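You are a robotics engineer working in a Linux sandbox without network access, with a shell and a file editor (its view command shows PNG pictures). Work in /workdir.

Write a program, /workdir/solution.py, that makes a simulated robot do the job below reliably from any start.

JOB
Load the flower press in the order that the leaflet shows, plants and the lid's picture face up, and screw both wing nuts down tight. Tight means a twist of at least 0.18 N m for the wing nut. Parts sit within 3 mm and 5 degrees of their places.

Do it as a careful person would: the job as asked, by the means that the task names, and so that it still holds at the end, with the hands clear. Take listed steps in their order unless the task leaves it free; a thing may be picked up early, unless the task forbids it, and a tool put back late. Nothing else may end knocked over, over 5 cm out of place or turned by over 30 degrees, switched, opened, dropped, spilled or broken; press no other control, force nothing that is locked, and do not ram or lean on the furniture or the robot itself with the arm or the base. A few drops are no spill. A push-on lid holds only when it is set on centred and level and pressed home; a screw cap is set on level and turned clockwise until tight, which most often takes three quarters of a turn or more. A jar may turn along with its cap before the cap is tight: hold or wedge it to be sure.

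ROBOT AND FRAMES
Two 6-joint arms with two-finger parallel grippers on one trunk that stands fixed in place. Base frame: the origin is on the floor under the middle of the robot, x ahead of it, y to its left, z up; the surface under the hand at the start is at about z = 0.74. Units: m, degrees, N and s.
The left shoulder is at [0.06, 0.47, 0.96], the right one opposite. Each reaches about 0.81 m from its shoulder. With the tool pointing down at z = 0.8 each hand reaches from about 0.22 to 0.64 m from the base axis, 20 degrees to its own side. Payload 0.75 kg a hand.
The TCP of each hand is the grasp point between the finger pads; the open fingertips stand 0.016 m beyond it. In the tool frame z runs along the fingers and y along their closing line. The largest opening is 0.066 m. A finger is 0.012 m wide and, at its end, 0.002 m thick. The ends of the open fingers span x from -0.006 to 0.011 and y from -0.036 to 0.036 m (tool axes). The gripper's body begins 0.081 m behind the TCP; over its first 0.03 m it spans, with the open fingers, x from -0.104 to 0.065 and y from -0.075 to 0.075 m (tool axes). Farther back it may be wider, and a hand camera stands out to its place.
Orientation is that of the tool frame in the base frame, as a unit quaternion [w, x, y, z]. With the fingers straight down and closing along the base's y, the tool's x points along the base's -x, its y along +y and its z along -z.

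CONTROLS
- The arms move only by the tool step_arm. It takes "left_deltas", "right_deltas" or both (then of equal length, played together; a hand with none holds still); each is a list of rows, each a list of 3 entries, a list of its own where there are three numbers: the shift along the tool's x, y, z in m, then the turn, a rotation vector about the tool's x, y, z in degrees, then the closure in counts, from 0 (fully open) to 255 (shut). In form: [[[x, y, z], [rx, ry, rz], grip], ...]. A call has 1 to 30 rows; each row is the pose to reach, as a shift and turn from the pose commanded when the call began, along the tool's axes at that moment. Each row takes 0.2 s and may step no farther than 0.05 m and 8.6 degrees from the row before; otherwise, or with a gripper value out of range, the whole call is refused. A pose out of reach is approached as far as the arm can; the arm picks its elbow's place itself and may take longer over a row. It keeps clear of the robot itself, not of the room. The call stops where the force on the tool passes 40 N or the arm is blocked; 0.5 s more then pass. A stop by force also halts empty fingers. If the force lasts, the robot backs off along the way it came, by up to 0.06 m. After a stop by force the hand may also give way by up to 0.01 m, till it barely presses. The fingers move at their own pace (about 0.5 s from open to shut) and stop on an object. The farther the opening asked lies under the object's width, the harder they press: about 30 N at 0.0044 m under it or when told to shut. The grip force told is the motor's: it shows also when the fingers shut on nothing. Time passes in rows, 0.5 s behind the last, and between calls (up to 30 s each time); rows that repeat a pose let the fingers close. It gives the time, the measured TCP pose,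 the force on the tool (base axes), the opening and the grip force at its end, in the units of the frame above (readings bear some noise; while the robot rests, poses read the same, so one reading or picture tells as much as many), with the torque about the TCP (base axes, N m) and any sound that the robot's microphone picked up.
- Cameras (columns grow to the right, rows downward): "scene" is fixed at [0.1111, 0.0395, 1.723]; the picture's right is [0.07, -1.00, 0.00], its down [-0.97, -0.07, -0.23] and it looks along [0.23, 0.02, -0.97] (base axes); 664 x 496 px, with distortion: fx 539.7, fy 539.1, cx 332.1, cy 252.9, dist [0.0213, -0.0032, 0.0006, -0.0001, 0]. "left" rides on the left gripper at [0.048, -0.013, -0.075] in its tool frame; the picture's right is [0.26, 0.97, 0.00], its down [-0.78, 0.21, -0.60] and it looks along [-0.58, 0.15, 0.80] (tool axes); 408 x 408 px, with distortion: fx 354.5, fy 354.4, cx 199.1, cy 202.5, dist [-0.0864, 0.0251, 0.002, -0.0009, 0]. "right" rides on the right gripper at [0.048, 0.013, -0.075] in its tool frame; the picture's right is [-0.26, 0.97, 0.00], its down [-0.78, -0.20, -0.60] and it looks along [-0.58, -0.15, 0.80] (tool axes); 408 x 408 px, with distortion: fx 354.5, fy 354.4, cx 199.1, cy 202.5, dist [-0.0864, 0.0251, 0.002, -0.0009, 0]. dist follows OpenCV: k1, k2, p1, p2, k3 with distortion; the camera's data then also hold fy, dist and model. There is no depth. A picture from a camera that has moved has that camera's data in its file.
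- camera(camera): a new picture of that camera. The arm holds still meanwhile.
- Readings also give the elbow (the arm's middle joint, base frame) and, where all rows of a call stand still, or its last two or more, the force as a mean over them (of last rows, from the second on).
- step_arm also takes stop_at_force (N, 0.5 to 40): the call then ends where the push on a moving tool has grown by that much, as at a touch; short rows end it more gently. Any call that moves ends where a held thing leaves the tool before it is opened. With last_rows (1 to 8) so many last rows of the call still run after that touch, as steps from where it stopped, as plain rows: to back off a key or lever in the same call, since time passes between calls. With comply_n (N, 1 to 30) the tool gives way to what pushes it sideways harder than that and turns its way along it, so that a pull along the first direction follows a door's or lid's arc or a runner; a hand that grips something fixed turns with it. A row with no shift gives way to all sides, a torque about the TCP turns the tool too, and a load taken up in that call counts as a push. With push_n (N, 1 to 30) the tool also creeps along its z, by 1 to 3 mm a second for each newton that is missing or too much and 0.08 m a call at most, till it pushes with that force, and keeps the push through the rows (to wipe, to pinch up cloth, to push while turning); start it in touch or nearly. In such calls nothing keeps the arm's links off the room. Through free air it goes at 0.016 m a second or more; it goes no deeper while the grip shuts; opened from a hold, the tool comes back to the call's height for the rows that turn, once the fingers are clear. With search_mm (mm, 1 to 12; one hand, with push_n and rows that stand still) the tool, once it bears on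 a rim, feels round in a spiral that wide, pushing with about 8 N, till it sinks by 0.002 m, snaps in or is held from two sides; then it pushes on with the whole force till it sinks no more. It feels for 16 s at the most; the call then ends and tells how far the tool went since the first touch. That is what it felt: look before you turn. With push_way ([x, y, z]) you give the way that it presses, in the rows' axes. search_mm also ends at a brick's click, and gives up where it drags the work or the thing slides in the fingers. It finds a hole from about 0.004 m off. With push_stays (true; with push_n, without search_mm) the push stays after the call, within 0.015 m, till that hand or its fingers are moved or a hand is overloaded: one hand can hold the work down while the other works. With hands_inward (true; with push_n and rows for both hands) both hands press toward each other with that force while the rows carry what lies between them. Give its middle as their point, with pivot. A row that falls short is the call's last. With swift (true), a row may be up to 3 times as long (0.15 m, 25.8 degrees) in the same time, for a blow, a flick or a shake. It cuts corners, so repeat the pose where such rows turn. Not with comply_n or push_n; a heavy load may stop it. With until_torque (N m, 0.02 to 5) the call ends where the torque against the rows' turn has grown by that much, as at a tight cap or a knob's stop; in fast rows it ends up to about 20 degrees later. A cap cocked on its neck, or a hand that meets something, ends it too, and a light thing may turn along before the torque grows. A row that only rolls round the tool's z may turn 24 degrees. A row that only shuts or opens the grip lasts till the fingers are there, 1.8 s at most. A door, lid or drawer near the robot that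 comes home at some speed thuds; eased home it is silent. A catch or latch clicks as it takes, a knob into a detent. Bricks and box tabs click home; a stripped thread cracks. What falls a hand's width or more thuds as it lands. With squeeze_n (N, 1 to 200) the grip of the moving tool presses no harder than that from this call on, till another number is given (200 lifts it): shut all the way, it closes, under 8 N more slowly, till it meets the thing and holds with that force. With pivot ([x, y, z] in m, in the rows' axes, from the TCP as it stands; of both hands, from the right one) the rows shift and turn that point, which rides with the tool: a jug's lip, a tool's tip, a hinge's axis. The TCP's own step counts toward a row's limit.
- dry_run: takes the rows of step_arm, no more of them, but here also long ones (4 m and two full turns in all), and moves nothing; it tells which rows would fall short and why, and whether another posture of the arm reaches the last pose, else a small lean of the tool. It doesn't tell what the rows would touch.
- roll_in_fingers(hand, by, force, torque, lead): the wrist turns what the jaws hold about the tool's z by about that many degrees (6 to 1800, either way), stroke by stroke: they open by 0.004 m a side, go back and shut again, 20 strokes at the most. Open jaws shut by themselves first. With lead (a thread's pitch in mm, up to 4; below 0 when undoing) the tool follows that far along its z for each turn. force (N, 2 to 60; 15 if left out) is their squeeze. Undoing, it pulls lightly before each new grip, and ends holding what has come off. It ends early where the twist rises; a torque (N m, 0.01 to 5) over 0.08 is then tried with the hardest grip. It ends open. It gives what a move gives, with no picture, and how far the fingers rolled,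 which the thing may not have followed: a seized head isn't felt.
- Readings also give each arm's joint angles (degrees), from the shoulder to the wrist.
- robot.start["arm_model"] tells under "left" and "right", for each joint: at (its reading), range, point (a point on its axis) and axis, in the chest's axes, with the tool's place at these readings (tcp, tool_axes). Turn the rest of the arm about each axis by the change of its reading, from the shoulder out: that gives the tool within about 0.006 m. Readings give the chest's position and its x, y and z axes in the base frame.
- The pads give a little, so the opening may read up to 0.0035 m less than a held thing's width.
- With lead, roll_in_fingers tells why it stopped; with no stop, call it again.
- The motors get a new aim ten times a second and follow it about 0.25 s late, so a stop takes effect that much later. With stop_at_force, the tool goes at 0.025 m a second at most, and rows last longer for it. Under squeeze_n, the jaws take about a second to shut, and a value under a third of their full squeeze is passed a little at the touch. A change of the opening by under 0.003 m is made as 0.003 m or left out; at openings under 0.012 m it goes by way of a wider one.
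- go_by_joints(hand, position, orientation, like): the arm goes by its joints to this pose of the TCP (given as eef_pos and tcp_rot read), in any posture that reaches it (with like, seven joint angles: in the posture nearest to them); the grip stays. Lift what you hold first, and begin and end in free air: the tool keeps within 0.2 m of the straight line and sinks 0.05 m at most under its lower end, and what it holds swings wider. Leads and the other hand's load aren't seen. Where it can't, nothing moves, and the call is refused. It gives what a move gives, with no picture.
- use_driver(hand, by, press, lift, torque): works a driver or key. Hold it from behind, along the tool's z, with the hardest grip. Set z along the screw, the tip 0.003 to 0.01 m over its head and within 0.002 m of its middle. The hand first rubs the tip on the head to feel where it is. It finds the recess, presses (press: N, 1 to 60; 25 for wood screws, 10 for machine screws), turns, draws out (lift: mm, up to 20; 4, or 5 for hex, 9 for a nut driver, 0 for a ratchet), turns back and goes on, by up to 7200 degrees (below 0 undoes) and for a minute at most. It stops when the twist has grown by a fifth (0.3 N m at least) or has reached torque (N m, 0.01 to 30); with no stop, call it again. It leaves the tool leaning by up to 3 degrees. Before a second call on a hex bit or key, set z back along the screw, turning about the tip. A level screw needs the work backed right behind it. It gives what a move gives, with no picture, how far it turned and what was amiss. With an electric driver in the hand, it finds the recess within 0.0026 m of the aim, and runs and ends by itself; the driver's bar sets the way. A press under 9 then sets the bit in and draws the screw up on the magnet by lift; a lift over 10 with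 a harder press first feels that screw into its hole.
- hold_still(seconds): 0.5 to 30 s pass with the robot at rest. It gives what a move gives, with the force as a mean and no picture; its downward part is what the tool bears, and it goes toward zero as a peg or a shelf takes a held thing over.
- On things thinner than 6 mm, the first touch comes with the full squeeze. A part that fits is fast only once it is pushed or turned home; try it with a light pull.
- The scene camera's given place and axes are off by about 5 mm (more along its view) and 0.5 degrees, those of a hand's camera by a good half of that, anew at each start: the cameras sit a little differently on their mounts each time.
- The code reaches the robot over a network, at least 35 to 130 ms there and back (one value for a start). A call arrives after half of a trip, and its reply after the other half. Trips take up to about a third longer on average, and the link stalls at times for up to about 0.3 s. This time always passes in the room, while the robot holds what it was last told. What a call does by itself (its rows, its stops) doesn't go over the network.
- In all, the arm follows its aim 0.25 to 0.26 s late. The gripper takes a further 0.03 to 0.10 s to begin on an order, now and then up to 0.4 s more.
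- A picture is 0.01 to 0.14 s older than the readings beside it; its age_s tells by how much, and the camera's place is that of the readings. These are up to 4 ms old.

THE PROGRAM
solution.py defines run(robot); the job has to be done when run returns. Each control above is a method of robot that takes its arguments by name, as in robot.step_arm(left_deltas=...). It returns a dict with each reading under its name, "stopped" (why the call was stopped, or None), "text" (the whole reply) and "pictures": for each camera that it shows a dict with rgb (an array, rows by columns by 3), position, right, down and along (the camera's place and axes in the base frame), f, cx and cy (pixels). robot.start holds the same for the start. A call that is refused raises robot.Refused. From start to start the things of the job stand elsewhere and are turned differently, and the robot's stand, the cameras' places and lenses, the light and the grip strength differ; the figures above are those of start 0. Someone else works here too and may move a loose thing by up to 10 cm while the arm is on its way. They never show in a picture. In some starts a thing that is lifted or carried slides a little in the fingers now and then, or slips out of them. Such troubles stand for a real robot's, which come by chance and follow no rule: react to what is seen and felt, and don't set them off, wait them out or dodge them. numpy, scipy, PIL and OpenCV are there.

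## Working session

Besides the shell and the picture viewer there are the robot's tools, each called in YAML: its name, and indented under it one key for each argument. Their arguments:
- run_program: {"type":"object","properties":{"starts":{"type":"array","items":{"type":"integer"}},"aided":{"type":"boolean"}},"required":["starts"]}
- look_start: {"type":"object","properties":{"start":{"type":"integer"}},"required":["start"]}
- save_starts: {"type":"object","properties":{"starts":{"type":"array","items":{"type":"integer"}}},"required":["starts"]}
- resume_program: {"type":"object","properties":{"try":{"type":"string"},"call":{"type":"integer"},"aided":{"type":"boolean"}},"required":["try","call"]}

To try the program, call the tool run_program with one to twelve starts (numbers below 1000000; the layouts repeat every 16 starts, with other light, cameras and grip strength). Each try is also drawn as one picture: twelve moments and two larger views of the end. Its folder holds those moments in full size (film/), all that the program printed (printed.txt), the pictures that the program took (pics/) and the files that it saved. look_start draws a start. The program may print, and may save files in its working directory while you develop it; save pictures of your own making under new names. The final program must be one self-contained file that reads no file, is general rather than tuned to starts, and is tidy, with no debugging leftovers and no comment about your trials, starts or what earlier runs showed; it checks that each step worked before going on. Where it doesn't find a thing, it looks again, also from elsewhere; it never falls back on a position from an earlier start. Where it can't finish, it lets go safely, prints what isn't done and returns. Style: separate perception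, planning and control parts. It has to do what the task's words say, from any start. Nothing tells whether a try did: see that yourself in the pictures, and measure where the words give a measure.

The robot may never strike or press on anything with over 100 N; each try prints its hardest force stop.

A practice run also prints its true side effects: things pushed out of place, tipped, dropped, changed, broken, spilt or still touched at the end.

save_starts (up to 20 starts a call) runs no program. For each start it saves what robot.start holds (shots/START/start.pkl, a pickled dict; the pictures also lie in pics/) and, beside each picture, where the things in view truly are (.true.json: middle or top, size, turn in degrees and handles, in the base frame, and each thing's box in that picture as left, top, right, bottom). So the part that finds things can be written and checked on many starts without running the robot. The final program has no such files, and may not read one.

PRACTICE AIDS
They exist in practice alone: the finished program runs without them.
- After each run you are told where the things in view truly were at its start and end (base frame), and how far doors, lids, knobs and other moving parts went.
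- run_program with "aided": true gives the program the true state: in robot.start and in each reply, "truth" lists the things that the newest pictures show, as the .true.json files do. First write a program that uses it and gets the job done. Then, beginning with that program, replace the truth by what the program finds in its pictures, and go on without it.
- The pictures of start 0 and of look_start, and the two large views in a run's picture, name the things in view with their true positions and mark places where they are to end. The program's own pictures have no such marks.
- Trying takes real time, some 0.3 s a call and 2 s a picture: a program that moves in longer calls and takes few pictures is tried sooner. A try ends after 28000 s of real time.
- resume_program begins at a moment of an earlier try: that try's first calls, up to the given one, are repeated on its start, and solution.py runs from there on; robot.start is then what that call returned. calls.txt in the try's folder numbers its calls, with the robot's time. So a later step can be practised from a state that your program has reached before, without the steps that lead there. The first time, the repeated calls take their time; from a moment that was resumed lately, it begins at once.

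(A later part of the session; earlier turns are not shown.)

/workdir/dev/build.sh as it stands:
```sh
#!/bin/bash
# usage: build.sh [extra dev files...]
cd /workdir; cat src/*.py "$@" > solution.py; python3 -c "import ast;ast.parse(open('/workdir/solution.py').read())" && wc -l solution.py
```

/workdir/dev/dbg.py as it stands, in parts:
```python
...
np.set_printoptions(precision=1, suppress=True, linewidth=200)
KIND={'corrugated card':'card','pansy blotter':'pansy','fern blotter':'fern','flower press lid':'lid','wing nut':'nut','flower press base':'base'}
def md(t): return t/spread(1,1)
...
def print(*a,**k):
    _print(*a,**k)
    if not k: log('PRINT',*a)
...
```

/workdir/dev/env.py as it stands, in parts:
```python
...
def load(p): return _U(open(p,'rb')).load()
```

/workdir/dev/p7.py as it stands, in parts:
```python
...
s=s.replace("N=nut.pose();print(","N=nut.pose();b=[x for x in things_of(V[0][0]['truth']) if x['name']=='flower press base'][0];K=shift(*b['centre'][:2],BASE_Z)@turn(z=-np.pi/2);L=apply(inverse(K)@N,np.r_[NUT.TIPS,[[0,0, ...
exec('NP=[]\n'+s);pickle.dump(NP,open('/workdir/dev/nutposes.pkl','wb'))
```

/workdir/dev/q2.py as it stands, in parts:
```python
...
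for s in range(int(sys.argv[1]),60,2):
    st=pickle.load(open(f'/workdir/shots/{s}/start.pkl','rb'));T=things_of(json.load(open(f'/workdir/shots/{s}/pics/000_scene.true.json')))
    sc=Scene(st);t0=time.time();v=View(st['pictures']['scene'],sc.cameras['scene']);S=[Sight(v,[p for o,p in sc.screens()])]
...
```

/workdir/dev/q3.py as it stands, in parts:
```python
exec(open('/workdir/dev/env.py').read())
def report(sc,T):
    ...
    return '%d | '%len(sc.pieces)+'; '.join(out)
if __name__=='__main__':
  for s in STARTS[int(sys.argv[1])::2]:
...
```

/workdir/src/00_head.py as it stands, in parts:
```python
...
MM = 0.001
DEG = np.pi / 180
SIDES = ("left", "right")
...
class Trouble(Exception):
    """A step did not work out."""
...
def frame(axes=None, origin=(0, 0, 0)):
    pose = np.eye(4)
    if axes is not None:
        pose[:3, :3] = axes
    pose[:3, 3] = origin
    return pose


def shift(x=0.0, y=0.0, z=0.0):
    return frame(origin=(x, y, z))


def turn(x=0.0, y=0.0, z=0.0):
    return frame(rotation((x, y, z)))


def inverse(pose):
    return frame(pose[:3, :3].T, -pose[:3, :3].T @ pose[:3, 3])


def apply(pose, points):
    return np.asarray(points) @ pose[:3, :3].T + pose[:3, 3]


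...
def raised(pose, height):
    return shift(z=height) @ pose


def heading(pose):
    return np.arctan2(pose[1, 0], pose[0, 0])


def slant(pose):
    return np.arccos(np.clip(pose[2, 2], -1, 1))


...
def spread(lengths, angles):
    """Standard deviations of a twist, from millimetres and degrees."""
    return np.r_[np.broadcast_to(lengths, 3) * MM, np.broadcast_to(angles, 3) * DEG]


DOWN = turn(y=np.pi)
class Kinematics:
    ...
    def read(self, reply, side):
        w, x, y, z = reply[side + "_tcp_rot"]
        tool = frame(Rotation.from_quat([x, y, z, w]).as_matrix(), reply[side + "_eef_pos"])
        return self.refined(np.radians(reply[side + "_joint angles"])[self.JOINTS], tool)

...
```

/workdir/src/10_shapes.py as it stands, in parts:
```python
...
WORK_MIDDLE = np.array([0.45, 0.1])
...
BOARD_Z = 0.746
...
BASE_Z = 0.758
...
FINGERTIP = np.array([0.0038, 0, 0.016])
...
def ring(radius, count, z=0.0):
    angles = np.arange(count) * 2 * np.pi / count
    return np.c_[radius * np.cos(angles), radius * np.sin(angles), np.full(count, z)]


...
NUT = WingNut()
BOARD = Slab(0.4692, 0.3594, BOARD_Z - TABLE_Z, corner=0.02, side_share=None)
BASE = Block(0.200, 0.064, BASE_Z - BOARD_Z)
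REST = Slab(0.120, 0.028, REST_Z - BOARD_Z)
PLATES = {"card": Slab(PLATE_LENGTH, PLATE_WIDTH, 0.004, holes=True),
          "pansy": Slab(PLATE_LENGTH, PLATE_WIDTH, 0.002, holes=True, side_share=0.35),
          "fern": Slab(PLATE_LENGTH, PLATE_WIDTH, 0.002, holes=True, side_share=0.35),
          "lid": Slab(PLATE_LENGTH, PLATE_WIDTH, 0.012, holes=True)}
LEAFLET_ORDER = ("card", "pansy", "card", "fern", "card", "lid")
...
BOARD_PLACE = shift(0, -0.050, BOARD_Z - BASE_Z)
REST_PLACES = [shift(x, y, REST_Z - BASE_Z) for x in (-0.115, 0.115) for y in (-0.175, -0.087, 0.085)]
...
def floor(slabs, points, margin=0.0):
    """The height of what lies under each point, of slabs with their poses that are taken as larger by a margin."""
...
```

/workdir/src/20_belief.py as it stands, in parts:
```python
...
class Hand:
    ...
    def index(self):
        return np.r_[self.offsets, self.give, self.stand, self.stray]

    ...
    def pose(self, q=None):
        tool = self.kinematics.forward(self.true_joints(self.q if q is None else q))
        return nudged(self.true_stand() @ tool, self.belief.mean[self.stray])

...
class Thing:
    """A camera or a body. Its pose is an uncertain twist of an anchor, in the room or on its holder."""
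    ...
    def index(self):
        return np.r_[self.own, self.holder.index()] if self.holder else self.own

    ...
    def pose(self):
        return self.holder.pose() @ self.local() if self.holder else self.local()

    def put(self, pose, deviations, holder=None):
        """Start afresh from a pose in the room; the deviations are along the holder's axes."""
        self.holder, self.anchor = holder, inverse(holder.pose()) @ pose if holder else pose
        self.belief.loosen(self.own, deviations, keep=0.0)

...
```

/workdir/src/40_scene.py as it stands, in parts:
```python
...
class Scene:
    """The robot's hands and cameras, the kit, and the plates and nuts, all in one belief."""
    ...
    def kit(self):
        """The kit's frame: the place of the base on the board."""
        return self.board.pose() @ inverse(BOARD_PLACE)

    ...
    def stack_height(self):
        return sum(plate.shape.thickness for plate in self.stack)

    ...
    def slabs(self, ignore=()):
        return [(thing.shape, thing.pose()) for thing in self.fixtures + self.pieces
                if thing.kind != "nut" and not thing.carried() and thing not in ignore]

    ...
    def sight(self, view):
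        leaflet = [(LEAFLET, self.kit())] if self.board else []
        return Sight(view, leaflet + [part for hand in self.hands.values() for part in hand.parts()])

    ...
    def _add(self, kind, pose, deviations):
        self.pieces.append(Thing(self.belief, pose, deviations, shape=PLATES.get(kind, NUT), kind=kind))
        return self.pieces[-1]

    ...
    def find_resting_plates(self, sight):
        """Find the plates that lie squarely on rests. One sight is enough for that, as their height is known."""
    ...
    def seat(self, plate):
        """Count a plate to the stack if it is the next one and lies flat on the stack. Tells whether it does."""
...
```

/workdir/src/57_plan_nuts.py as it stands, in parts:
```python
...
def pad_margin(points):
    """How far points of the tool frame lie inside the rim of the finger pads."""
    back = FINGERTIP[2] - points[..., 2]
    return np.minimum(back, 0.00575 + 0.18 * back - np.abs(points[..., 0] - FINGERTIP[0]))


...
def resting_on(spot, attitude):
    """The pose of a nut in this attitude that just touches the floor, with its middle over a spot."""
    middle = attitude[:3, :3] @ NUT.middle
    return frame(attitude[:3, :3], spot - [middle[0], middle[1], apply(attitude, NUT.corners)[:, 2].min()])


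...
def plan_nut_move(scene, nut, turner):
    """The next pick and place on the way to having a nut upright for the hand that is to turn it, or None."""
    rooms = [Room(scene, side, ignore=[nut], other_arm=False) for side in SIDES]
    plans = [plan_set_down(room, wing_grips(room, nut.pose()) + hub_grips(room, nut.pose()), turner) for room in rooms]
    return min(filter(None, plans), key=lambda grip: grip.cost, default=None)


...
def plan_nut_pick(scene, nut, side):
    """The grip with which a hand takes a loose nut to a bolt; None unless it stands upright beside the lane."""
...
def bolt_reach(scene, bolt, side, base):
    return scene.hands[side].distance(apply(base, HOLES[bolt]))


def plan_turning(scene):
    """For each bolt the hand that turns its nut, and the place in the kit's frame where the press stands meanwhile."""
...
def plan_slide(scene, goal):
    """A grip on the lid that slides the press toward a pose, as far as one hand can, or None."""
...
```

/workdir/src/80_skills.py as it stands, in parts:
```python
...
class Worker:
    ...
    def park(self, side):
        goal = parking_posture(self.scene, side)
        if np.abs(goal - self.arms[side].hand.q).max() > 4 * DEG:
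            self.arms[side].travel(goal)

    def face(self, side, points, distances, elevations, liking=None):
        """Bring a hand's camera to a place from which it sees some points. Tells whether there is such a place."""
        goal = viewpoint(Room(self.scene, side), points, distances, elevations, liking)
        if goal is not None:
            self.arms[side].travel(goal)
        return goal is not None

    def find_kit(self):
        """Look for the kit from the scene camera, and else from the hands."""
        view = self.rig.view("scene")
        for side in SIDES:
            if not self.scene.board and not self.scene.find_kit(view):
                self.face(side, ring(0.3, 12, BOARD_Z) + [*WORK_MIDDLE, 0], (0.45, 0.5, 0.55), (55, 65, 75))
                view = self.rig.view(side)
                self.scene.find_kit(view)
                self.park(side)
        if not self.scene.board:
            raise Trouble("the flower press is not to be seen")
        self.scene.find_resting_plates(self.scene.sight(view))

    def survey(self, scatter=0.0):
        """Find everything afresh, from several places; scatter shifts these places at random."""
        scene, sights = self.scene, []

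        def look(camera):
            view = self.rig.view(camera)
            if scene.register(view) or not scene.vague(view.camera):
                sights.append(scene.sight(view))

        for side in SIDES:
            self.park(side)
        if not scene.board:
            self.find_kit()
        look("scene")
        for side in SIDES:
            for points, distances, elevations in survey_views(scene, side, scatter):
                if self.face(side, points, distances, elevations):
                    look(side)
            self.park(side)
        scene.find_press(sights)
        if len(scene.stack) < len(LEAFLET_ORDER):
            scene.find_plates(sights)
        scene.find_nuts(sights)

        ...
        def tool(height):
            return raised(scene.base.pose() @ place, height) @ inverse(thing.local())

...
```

```bash
cd /workdir; python3 - <<'EOF'
p='src/80_skills.py';s=open(p).read()
a=s.index('    def find_kit(');b=s.index('    def survey(')
s=s[:a]+'''    def find_kit(self):
        """Look for the kit from the scene camera, and else from the hands."""
        for camera in ("scene",) + SIDES:
            if camera in SIDES:
                self.face(camera, ring(0.3, 12, BOARD_Z) + [*WORK_MIDDLE, 0], (0.45, 0.5, 0.55), (55, 65, 75))
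            view = self.rig.view(camera)
            if self.scene.find_kit(view):
                self.scene.find_resting_plates(self.scene.sight(view))
            if camera in SIDES:
                self.park(camera)
            if self.scene.board:
                return
        raise Trouble("the flower press is not to be seen")

'''+s[b:]
open(p,'w').write(s)
EOF
cat > dev/n1.py <<'EOF'
exec(open('/workdir/dev/env.py').read())
import json
def layout(s):
    st=pickle.load(open(f'/workdir/shots/{s}/start.pkl','rb'));T=json.load(open(f'/workdir/shots/{s}/pics/000_scene.true.json'))['things']
    sc=Scene(st);b=[t for t in T if t['name']=='flower press base'][0];pose=shift(*b['centre'][:2],BASE_Z)@turn(z=-np.pi/2)
    sc.board=Thing(sc.belief,pose@BOARD_PLACE,spread(1,1),shape=BOARD,kind='board');ob=inverse(BOARD_PLACE)
    sc.base=Thing(sc.belief,ob,spread(1,1),sc.board,BASE,'base');sc.fixtures=[sc.board,sc.base]+[Thing(sc.belief,ob@p,None,sc.board,REST,'rest') for p in REST_PLACES]
    return sc,T
def stacked(s):
    sc,T=layout(s)
    for k in LEAFLET_ORDER: assert sc.seat(sc._add(k,sc.kit()@shift(z=sc.stack_height()+PLATES[k].thickness),spread(1,1)))
    return sc,[t for t in T if t['name']=='wing nut']
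if __name__=='__main__':
 if sys.argv[1]=='turn':
  for s in range(16):
    sc,_=stacked(s);P=plan_turning(sc);out=str(s)
    for b,(side,pl) in enumerate(P):
        out+=' | %s %s r%.3f'%(side[0],pl[:2,3],bolt_reach(sc,b,side,sc.kit()@pl))
        if pl[:2,3].any():
            g=plan_slide(sc,sc.kit()@pl);out+=' NONE' if g is None else ' (%s lean%.0f x%.0f %s)'%(g.side[0],slant(g.tool@DOWN)/DEG,apply(g.tool,FINGERTIP)[0]/MM,(inverse(sc.kit())@g.goal)[:2,3])
    print(out)
 else:
  for s,N in pickle.load(open('/workdir/dev/nutposes.pkl','rb'))[:-2]:
    sc,_=stacked(s);c=apply(N,NUT.corners);d=(floor(sc.slabs(),c)-c[:,2]).max();N=raised(N,d if abs(d)<.002 else 0)
    P=plan_turning(sc);turner=P[int(N[1,3]<sc.kit()[1,3])][0]
    n=sc._add('nut',N,spread(1,1));out='%d tilt %d %s:'%(s,slant(N)/DEG,turner[0]);t0=time.time()
    for k in range(4):
        if plan_nut_pick(sc,n,turner): out+=' OK';break
        g=plan_nut_move(sc,n,turner)
        if g is None: out+=' NONE';break
        out+=' | %s w%d m%.1f pick %d place %d rest %d %s'%(g.side[0],g.width*1000,pad_margin(apply(inverse(g.tool),NUT.TIPS)).min()*1000,slant(n.pose()@g.tool@DOWN)/DEG,slant(g.goal@g.tool@DOWN)/DEG,slant(g.goal)/DEG,((inverse(sc.kit())@g.goal)[:3,3]*1000).round())
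        spot=np.r_[apply(g.goal,NUT.middle)[:2],apply(g.goal,NUT.corners)[:,2].min()]
        n.put(resting_on(spot,turn(z=heading(g.goal)) if slant(g.goal)<.6 else frame(g.goal[:3,:3])@turn(x=np.sign(g.goal[2,1])*6*DEG)@turn(z=11*DEG)),spread(1,1))
    print(out,'%.1fs'%(time.time()-t0))
EOF
dev/build.sh dev/dbg.py; (python3 dev/n1.py turn > /tmp/a.txt 2>&1 &) ; python3 dev/n1.py nuts; cat /tmp/a.txt
```

```text
2493 solution.py
0 tilt 97 l: | l w40 m2.4 pick 36 place 51 rest 9 [  -1. -177.  -11.] OK 1.6s
0 tilt 112 l: | r w40 m4.5 pick 12 place 34 rest 89 [ 196. -219.   -4.] | r w40 m1.7 pick 42 place 44 rest 9 [   1. -177.  -11.] OK 3.9s
1 tilt 95 l: | l w40 m1.3 pick 15 place 55 rest 27 [  -1. -180.   -8.] OK 1.8s
1 tilt 96 l: | r w40 m1.9 pick 42 place 45 rest 9 [   1. -177.  -11.] OK 2.0s
2 tilt 94 l: | l w40 m-0.2 pick 24 place 50 rest 19 [-203.  -87.   -9.] OK 2.0s
2 tilt 94 r: | r w40 m2.4 pick 37 place 48 rest 9 [ 198. -175.  -11.] OK 1.8s
4 tilt 93 l: | l w40 m2.4 pick 6 place 60 rest 27 [-144. -177.    1.] OK 3.3s
4 tilt 114 r: | r w40 m4.7 pick 6 place 30 rest 89 [ 193. -218.   -4.] | r w40 m1.7 pick 42 place 44 rest 9 [ 198. -210.  -11.] OK 3.0s
5 tilt 113 l: | l w40 m3.8 pick 36 place 57 rest 19 [  83. -213.   -9.] OK 1.2s
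5 tilt 94 l: | r w40 m0.8 pick 13 place 60 rest 27 [  86. -180.    1.] OK 2.0s
6 tilt 115 l: | l w40 m3.4 pick 36 place 51 rest 27 [  84. -215.   -8.] OK 2.8s
6 tilt 94 l: | r w40 m1.0 pick 13 place 61 rest 27 [  87. -179.    1.] OK 1.7s
8 tilt 113 l: | l w40 m3.9 pick 30 place 55 rest 27 [  -1. -215.   -8.] OK 0.8s
8 tilt 95 l: | r w40 m2.6 pick 31 place 55 rest 9 [   0. -212.  -11.] OK 1.8s
9 tilt 127 l: | l w40 m2.9 pick 24 place 13 rest 89 [-209.  -82.   -4.] | l w40 m1.7 pick 36 place 50 rest 9 [-202.  -87.  -11.] OK 4.1s
9 tilt 98 r: | r w12 m-14.8 pick 13 place 0 rest 89 [ 206. -167.   -4.] | r w12 m-14.8 pick 11 place 1 rest 89 [ 206. -167.   -4.] | r w12 m-14.8 pick 11 place 1 rest 89 [ 206. -167.   -4.] | r w12 m-14.8 pick 11 place 1 rest 89 [ 206. -167.   -4.] 7.3s
13 tilt 95 l: | l w40 m1.5 pick 36 place 49 rest 9 [-202.  -87.  -11.] OK 1.8s
13 tilt 95 r: | r w40 m1.9 pick 18 place 50 rest 27 [ 196. -177.   -8.] OK 2.4s
14 tilt 130 l: | l w40 m3.5 pick 26 place 17 rest 89 [ -8. -80.  -4.] | l w40 m1.7 pick 36 place 50 rest 9 [  0. -89. -11.] OK 3.5s
14 tilt 117 l: | l w40 m3.7 pick 36 place 53 rest 27 [  80. -131.   -8.] OK 4.4s
15 tilt 98 l: | l w40 m1.0 pick 11 place 8 rest 89 [  -8. -169.   -4.] | l w40 m1.7 pick 42 place 44 rest 9 [  -2. -175.  -11.] OK 3.6s
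0 | l [-0.03 -0.01] r0.460 (l lean0 x0 [-0.03 -0.01]) | l [-0.03 -0.01] r0.560 (l lean0 x0 [-0.03 -0.01])
1 | l [-0.02 -0.03] r0.469 (l lean0 x0 [-0.02 -0.03]) | l [-0.02 -0.03] r0.557 (l lean0 x0 [-0.02 -0.03])
2 | l [0. 0.] r0.560 | r [ 0.08 -0.03] r0.555 (l lean24 x-15 [ 0.08 -0.03])
3 | l [-0.03 -0.01] r0.460 (l lean0 x0 [-0.03 -0.01]) | l [-0.03 -0.01] r0.560 (l lean0 x0 [-0.03 -0.01])
4 | l [-0.03 -0.03] r0.558 (l lean24 x-15 [-0.03 -0.03]) | r [ 0.13 -0.03] r0.564 (l lean48 x-45 [ 0.13 -0.03])
5 | l [0. 0.] r0.462 | l [0. 0.] r0.556
6 | l [0. 0.] r0.484 | l [0. 0.] r0.561
7 | l [-0.07 -0.03] r0.469 (l lean8 x0 [-0.07 -0.03]) | l [-0.07 -0.03] r0.557 (l lean8 x0 [-0.07 -0.03])
8 | l [-0.06 -0.03] r0.467 (l lean8 x0 [-0.06 -0.03]) | l [-0.06 -0.03] r0.556 (l lean8 x0 [-0.06 -0.03])
9 | l [0. 0.] r0.559 | r [ 0.08 -0.03] r0.555 (l lean24 x-15 [ 0.08 -0.03])
10 | l [-0.03 -0.01] r0.460 (l lean0 x0 [-0.03 -0.01]) | l [-0.03 -0.01] r0.560 (l lean0 x0 [-0.03 -0.01])
11 | l [0. 0.] r0.559 | r [ 0.08 -0.03] r0.555 (l lean24 x-15 [ 0.08 -0.03])
12 | l [0. 0.] r0.544 | r [ 0.09 -0.03] r0.558 (l lean24 x-15 [ 0.09 -0.03])
13 | l [0. 0.] r0.559 | r [ 0.08 -0.03] r0.556 (l lean24 x-15 [ 0.08 -0.03])
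14 | l [0. 0.] r0.438 | l [0. 0.] r0.522
15 | l [-0.03 -0.03] r0.491 (l lean8 x0 [-0.03 -0.03]) | l [-0.03 -0.03] r0.559 (l lean8 x0 [-0.03 -0.03])
```

run_program:
  starts: [6]
  aided: true

```text
start 6: the program ran to its end; ended at 1676 s after 801 calls; force stops 2, the hardest at 48 N; side effects: none; picture: runs/029_start6/film.png
truly, at the start (base frame, m): flower press base middle [0.505, 0.205, 0.769], turned -90.0 degrees; corrugated card middle [0.33, 0.32, 0.757], turned -89.0 degrees; pansy blotter middle [0.33, 0.09, 0.756], turned -91.0 degrees; corrugated card middle [0.418, 0.32, 0.757], turned -91.0 degrees; fern blotter middle [0.418, 0.09, 0.756], turned -89.0 degrees; corrugated card middle [0.59, 0.32, 0.757], turned -89.0 degrees; flower press lid middle [0.59, 0.09, 0.761], turned -91.0 degrees; wing nut middle [0.514, 0.338, 0.753], turned -130.0 degrees; wing nut middle [0.446, -0.043, 0.747], turned 105.0 degrees; flower press board middle [0.455, 0.205, 0.747], turned -90.0 degrees; flower press leaflet middle [0.74, 0.205, 0.873], turned -90.0 degrees
truly, at the end (base frame, m): flower press base middle [0.459, 0.354, 0.769], turned -124.0 degrees; corrugated card middle [0.46, 0.353, 0.766], turned -124.0 degrees; corrugated card middle [0.46, 0.353, 0.76], turned -124.0 degrees; fern blotter middle [0.459, 0.352, 0.769], turned -124.0 degrees; corrugated card middle [0.459, 0.352, 0.771], turned -124.0 degrees; flower press lid middle [0.459, 0.352, 0.779], turned -124.0 degrees; wing nut middle [0.538, 0.492, 0.753], turned -166.0 degrees; flower press board middle [0.41, 0.399, 0.747], turned -119.0 degrees
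Trying again, as the card does not lie flat on the stack
Trying again, as the card is not where it was
Trying again, as the card does not go onto the bolts
Trying again, as the card is out of reach
Trying again, as the card is out of reach
Trying again, as a nut is not where it was
Trying again, as the left hand does not hold what it should
Trying again, as the nut is not where it was
Trying again, as a nut is not where it was
Trying again, as the left arm was stopped in row 11 (left hand): the force on the tool passed its limit at 40 N (the readings are from after the stop); the commanded pose is now the measured one
Trying again, as a nut is not where it was
While letting go: the left arm was stopped in row 7 (left hand): the force on the tool passed its limit at 48 N (the readings are from after the stop); the commanded pose is now the measured one
Trying again, as a nut is not where it was
Not done: tighten the left wing nut; tighten the right wing nut; put the press back in its place.
calls 801 robot s 1676 real s 1452
```

```bash
cd /workdir; grep -v "^ *[0-9]* *[0-9]* *pic" runs/029_start6/log.txt | cut -c1-210 | head -150
```

```text
   0    0  SURVEY
  22   54    FIND_PRESS 
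  22   54    -> True
  22   54  => base@[505 204 758] t0 card@[589 318 759] t0 card@[330 319 759] t0 card@[418 319 759] t0 pansy@[330  89 757] t0 fern@[417  89 757] t0 lid@[589  89 767] t0 nut@[520 331 757] t118 nut@[436 -45 748] t
  22   54    vs card[-1 -1  0] y1 t0/0 card[ 0 -1  0] y-0 t0/0 card[ 0 -1  0] y-1 t0/0 pansy[ 0 -1  0] y-0 t0/0 fern[ 0 -1  0] y-0 t0/0 lid[-1 -1  0] y-0 t0/0 nut[ 0 -1  0] y-2 t118/118 nut[-1  1  0] y-0 t97/96
  22   54  LOAD grip(left w56 lean0 x0 c0.9)->[505 204 762] t0 lean0 card@[418 319 759] t0
  22   54    TAKE card@[418 319 759] t0 grip(left w56 lean0 x0 c0.9)->[505 204 762] t0 lean0
  26   74        vs card[ 0 -1  0] y-1 t0/0
  28   76        vs card[ 0 -1  0] y-1 t0/0
  36   85        vs card[0 0 0] y-0 t0/0
  36   85    HOLD_OVER_BOLTS card@[416 319 805] t0 grip(left w56 lean0 x0 c0.9)->[505 204 762] t0 lean0 [ 0.  0. 38.] 
  41  100        vs base[ 1 -1  0] y-0 t0/0 card[ 0 -1  0] y-0 t0/0
  49  113        vs card[ 0 -1  0] y0 t0/0
  49  113      miss [-0.1 -0.4  2.8 -0.1 -0.1  2.7]
  49  113    miss [-0.1 -0.4  2.8 -0.1 -0.1  2.7]
  52  115      vs card[ 0 -1  0] y0 t1/1 base[ 1 -1  0] y-0 t0/0
  52  115    miss [ 0.2 -0.4 -4.2  0.2  0.  -1.6]
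  57  122      vs card[ 3  0 -2] y0 t0/0 base[ 1 -1  0] y-0 t0/0
  57  122    SEAT card@[506 205 760] t0
  57  122    -> False
  57  122    !! the card does not lie flat on the stack
  57  122  PRINT Trying again, as the card does not lie flat on the stack
  57  122  RECOVER
  63  131  SURVEY
  84  186    FIND_PRESS 
  84  186    -> True
  84  186  => base@[504 204 758] t0 card@[329 319 759] t0 card@[589 319 759] t0 card@[551 253 760] t0 pansy@[329  90 757] t0 fern@[417  89 757] t0 lid@[589  89 767] t0 nut@[520 331 757] t115 nut@[435 -45 747] t
  84  186    vs card[0 0 0] y-0 t0/0 card[0 0 0] y0 t0/0 card[48 48 -2] y-55 t0/0 pansy[0 0 0] y-0 t0/0 fern[0 0 0] y-0 t0/0 lid[0 0 0] y-0 t0/0 nut[ 1  0 -1] y-1 t115/118 nut[-1  1  0] y1 t87/96
  84  186  SEAT card@[551 253 760] t0
  84  186  -> False
  84  186  LOAD grip(left w56 lean8 x-30 c1.6)->[504 204 762] t0 lean8 card@[551 253 760] t0
  84  186    TAKE card@[551 253 760] t0 grip(left w56 lean8 x-30 c1.6)->[504 204 762] t0 lean8
  89  205      _SEARCH card@[551 253 760] t0 [551.1 252.6 759.8] 
  89  205      -> False
  89  205        vs card[48 48 -2] y-55 t0/0
  89  205      !! the card is not where it was
  89  205    !! the card is not where it was
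  89  205  PRINT Trying again, as the card is not where it was
  89  205  RECOVER
  95  215  SURVEY
 116  270    FIND_PRESS 
 116  270    -> True
 116  270  => base@[504 204 758] t0 card@[329 320 759] t0 card@[589 319 759] t0 card@[507 195 755] t1 pansy@[329  90 757] t0 fern@[417  89 757] t0 lid@[589  89 767] t0 nut@[521 331 757] t113 nut@[436 -46 746] t
 116  270    vs card[0 1 0] y-0 t0/0 card[0 0 0] y0 t0/0 card[ 4 -9 -7] y-1 t1/0 pansy[0 0 0] y-0 t0/0 fern[0 0 0] y-0 t0/0 lid[0 0 0] y-0 t0/0 nut[1 0 0] y-0 t113/118 nut[ 0  1 -1] y4 t90/96
 116  270  LOAD grip(left w56 lean0 x0 c0.9)->[504 204 762] t0 lean0 card@[329 320 759] t0
 116  270    TAKE card@[329 320 759] t0 grip(left w56 lean0 x0 c0.9)->[504 204 762] t0 lean0
 120  290        vs card[0 1 0] y-0 t0/0
 122  292        vs card[0 1 0] y-0 t0/0
 130  301        vs card[0 0 0] y0 t0/0
 130  301    HOLD_OVER_BOLTS card@[329 320 805] t0 grip(left w56 lean0 x0 c0.9)->[504 204 762] t0 lean0 [ 0.  0. 38.] 
 135  315        vs base[ 2 -1  0] y-0 t0/0 card[0 0 0] y-0 t0/0
 144  332        vs card[0 0 0] y-0 t0/0
 144  332      miss [-0.1 -0.3  3.  -0.1 -0.3  3.7]
 144  332    miss [-0.1 -0.3  3.  -0.1 -0.3  3.7]
 147  335      vs card[-1  0  0] y-0 t1/1 base[1 0 0] y-0 t0/0
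 147  335    miss [ 0.3  0.  -0.1  0.3 -0.2 -1.3]
 148  337    HOLD_OVER_BOLTS card@[502 205 795] t1 grip(left w56 lean0 x0 c0.9)->[504 204 762] t0 lean0 [ 0.  0. 38.] 
 150  337        vs base[1 0 0] y-0 t0/0 card[0 0 0] y-0 t1/1
 160  355        vs card[0 0 0] y-0 t0/0
 160  355      miss [-0.1  0.   3.1 -0.1 -0.3  2.9]
 160  355    miss [-0.1  0.   3.1 -0.1 -0.3  2.9]
 163  357      vs card[ 0 -1  0] y-0 t2/2 base[1 0 0] y-0 t0/0
 163  357    miss [ 0.4  0.3 -0.1  0.3 -0.  -5.7]
 164  359    HOLD_OVER_BOLTS card@[501 205 793] t3 grip(left w56 lean0 x0 c0.9)->[504 204 762] t0 lean0 [ 0.  0. 38.] 
 166  359        vs base[1 0 0] y-0 t0/0 card[-1  0  0] y-0 t3/3
 173  371        vs card[0 0 0] y-0 t0/0
 173  371      miss [-0.6 -0.3  2.2 -0.6 -0.   2.6]
 177  377        vs card[0 0 1] y-0 t0/0
 177  377      miss [ 0.1 -0.3  3.4  0.1  0.   3.7]
 177  377    miss [ 0.1 -0.3  3.4  0.1  0.   3.7]
 180  379      vs card[ 0 -1  0] y-0 t1/0 base[1 0 0] y-0 t0/0
 180  379    miss [ 0.3 -0.1 -0.3  0.3  0.3  0.1]
 181  382    HOLD_OVER_BOLTS card@[500 205 793] t1 grip(left w56 lean0 x0 c0.9)->[504 204 762] t0 lean0 [ 0.  0. 38.] 
 183  382        vs base[2 0 0] y-0 t0/0 card[0 0 0] y-0 t2/2
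 197  408        vs card[0 0 1] y-0 t0/1
 197  408      miss [ 0.2 -0.2  1.9  0.2 -0.1  3.1]
 197  408    miss [ 0.2 -0.2  1.9  0.2 -0.1  3.1]
 200  410      vs card[0 0 0] y-0 t0/0 base[2 0 0] y-1 t0/0
 200  410    miss [0.9 0.1 0.2 0.9 0.8 0.5]
 201  412    !! the card does not go onto the bolts
 201  412  PRINT Trying again, as the card does not go onto the bolts
 201  412  RECOVER
 210  432  SURVEY
 230  485    FIND_PRESS 
 230  485    -> True
 230  485  => base@[501 205 758] t0 card@[329 320 759] t0 card@[589 319 759] t0 card@[556 256 763] t6 pansy@[329  90 757] t0 fern@[417  89 757] t0 lid@[589  89 767] t0 nut@[520 331 757] t116 nut@[435 -46 746] t
 230  485    vs card[0 0 0] y-1 t0/0 card[0 0 0] y0 t0/0 card[-33 -64   4] y-89 t6/0 pansy[0 0 0] y-0 t0/0 fern[0 0 0] y-0 t0/0 lid[0 0 0] y-0 t0/0 nut[1 0 0] y-1 t116/118 nut[ 0  1 -1] y1 t91/96
 230  485  SEAT card@[556 256 763] t6
 230  485  -> False
 230  485  PUT_ASIDE card@[556 256 763] t6
 230  485  PUT_ASIDE card@[589 319 759] t0
 230  485  PUT_ASIDE card@[556 256 763] t6
 230  485  PUT_ASIDE card@[556 256 763] t6
 230  485  PRINT Trying again, as the card is out of reach
 230  485  RECOVER
 236  503  SURVEY
 256  552    FIND_PRESS 
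 256  552    -> True
 256  552  => base@[501 205 758] t0 card@[328 320 759] t0 card@[589 319 759] t0 card@[556 254 762] t9 pansy@[329  90 757] t0 fern@[417  89 757] t0 lid@[589  89 767] t0 nut@[521 332 758] t119 nut@[435 -46 748] t
 256  552    vs card[0 0 0] y-1 t0/0 card[0 0 0] y0 t0/0 card[-33 -64   3] y-85 t9/0 pansy[0 0 0] y-0 t0/0 fern[0 0 0] y-0 t0/0 lid[0 0 0] y-0 t0/0 nut[1 0 0] y2 t119/118 nut[0 1 0] y1 t99/96
 256  552  SEAT card@[556 254 762] t9
 256  552  -> False
 256  552  PUT_ASIDE card@[556 254 762] t9
 256  552  PUT_ASIDE card@[589 319 759] t0
 256  552  PUT_ASIDE card@[556 254 762] t9
 256  552  PUT_ASIDE card@[556 254 762] t9
 256  552  PRINT Trying again, as the card is out of reach
 256  552  RECOVER
 262  570  SURVEY
 282  618    FIND_PRESS 
 282  618    -> True
 282  618  => base@[501 205 758] t0 card@[328 320 759] t0 card@[589 319 759] t0 card@[501 205 761] t1 pansy@[329  90 757] t0 fern@[417  89 757] t0 lid@[589  89 767] t0 nut@[436 -46 747] t96 nut@[521 332 758] t1
 282  618    vs card[0 0 0] y-1 t0/0 card[0 0 0] y0 t0/0 card[ 1  0 -1] y0 t1/0 pansy[0 0 0] y-0 t0/0 fern[0 0 0] y-0 t0/0 lid[0 0 0] y-0 t0/0 nut[ 0  1 -1] y3 t96/96 nut[1 0 0] y2 t119/118
 282  618  SEAT card@[501 205 761] t1
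 282  618  -> True
 282  618  LOAD grip(left w56 lean0 x0 c0.9)->[501 205 764] t0 lean0 pansy@[329  90 757] t0
 282  618    TAKE pansy@[329  90 757] t0 grip(left w56 lean0 x0 c0.9)->[501 205 764] t0 lean0
 287  637        vs pansy[0 0 0] y-0 t0/0
 289  639        vs pansy[0 0 0] y-0 t0/0
 296  647        vs pansy[0 0 0] y0 t0/0
 296  647    HOLD_OVER_BOLTS pansy@[328  89 802] t0 grip(left w56 lean0 x0 c0.9)->[501 205 764] t0 lean0 [ 0.  0. 36.] 
 301  662        vs base[-1  0  0] y-0 t0/0 pansy[0 0 0] y0 t0/1
 318  693        vs pansy[0 0 0] y-0 t0/0
 318  693      miss [-0.1 -0.3  3.  -0.1 -0.4  3.3]
 318  693    miss [-0.1 -0.3  3.  -0.1 -0.4  3.3]
 321  695      vs pansy[0 0 0] y-0 t0/0 base[0 0 0] y-0 t0/0
 321  695    miss [ 0.3 -0.3 -3.3  0.3 -0.4 -2.4]
 326  702      vs pansy[0 0 0] y-0 t0/0 base[0 0 0] y-0 t0/0
 326  702    SEAT pansy@[501 205 764] t0
 326  702    -> True
 326  702  LOAD grip(left w56 lean0 x0 c0.9)->[501 205 768] t0 lean0 card@[328 320 759] t0
 326  702    TAKE card@[328 320 759] t0 grip(left w56 lean0 x0 c0.9)->[501 205 768] t0 lean0
 332  721        vs card[0 0 0] y-1 t0/0
 334  723        vs card[0 0 0] y-1 t0/0
 341  730        vs card[0 0 0] y-0 t1/0
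 341  730    HOLD_OVER_BOLTS card@[328 320 806] t1 grip(left w56 lean0 x0 c0.9)->[501 205 768] t0 lean0 [-0.  0. 38.] 
 346  745        vs base[0 0 0] y-0 t0/0 card[0 0 0] y0 t0/0
 356  761        vs card[0 0 0] y-0 t0/0
 356  761      miss [-0.2 -0.5  4.1 -0.2  0.1  4.1]
 356  761    miss [-0.2 -0.5  4.1 -0.2  0.1  4.1]
 359  764      vs card[0 0 0] y-0 t0/0 base[0 0 0] y-0 t0/0
 359  764    miss [-0.3 -0.1 -3.9 -0.3  0.3 -3.8]
 364  770      vs card[0 1 0] y-0 t0/0 base[0 0 0] y-0 t0/0
 364  770    SEAT card@[501 206 768] t0
 364  770    -> True
 364  770  LOAD grip(left w56 lean0 x0 c0.9)->[501 205 770] t0 lean0 fern@[417  89 757] t0
 364  770    TAKE fern@[417  89 757] t0 grip(left w56 lean0 x0 c0.9)->[501 205 770] t0 lean0
 370  787        vs fern[0 0 0] y-0 t0/0
 372  789        vs fern[0 0 0] y-0 t0/0
 379  797        vs fern[0 0 0] y-0 t0/0
```

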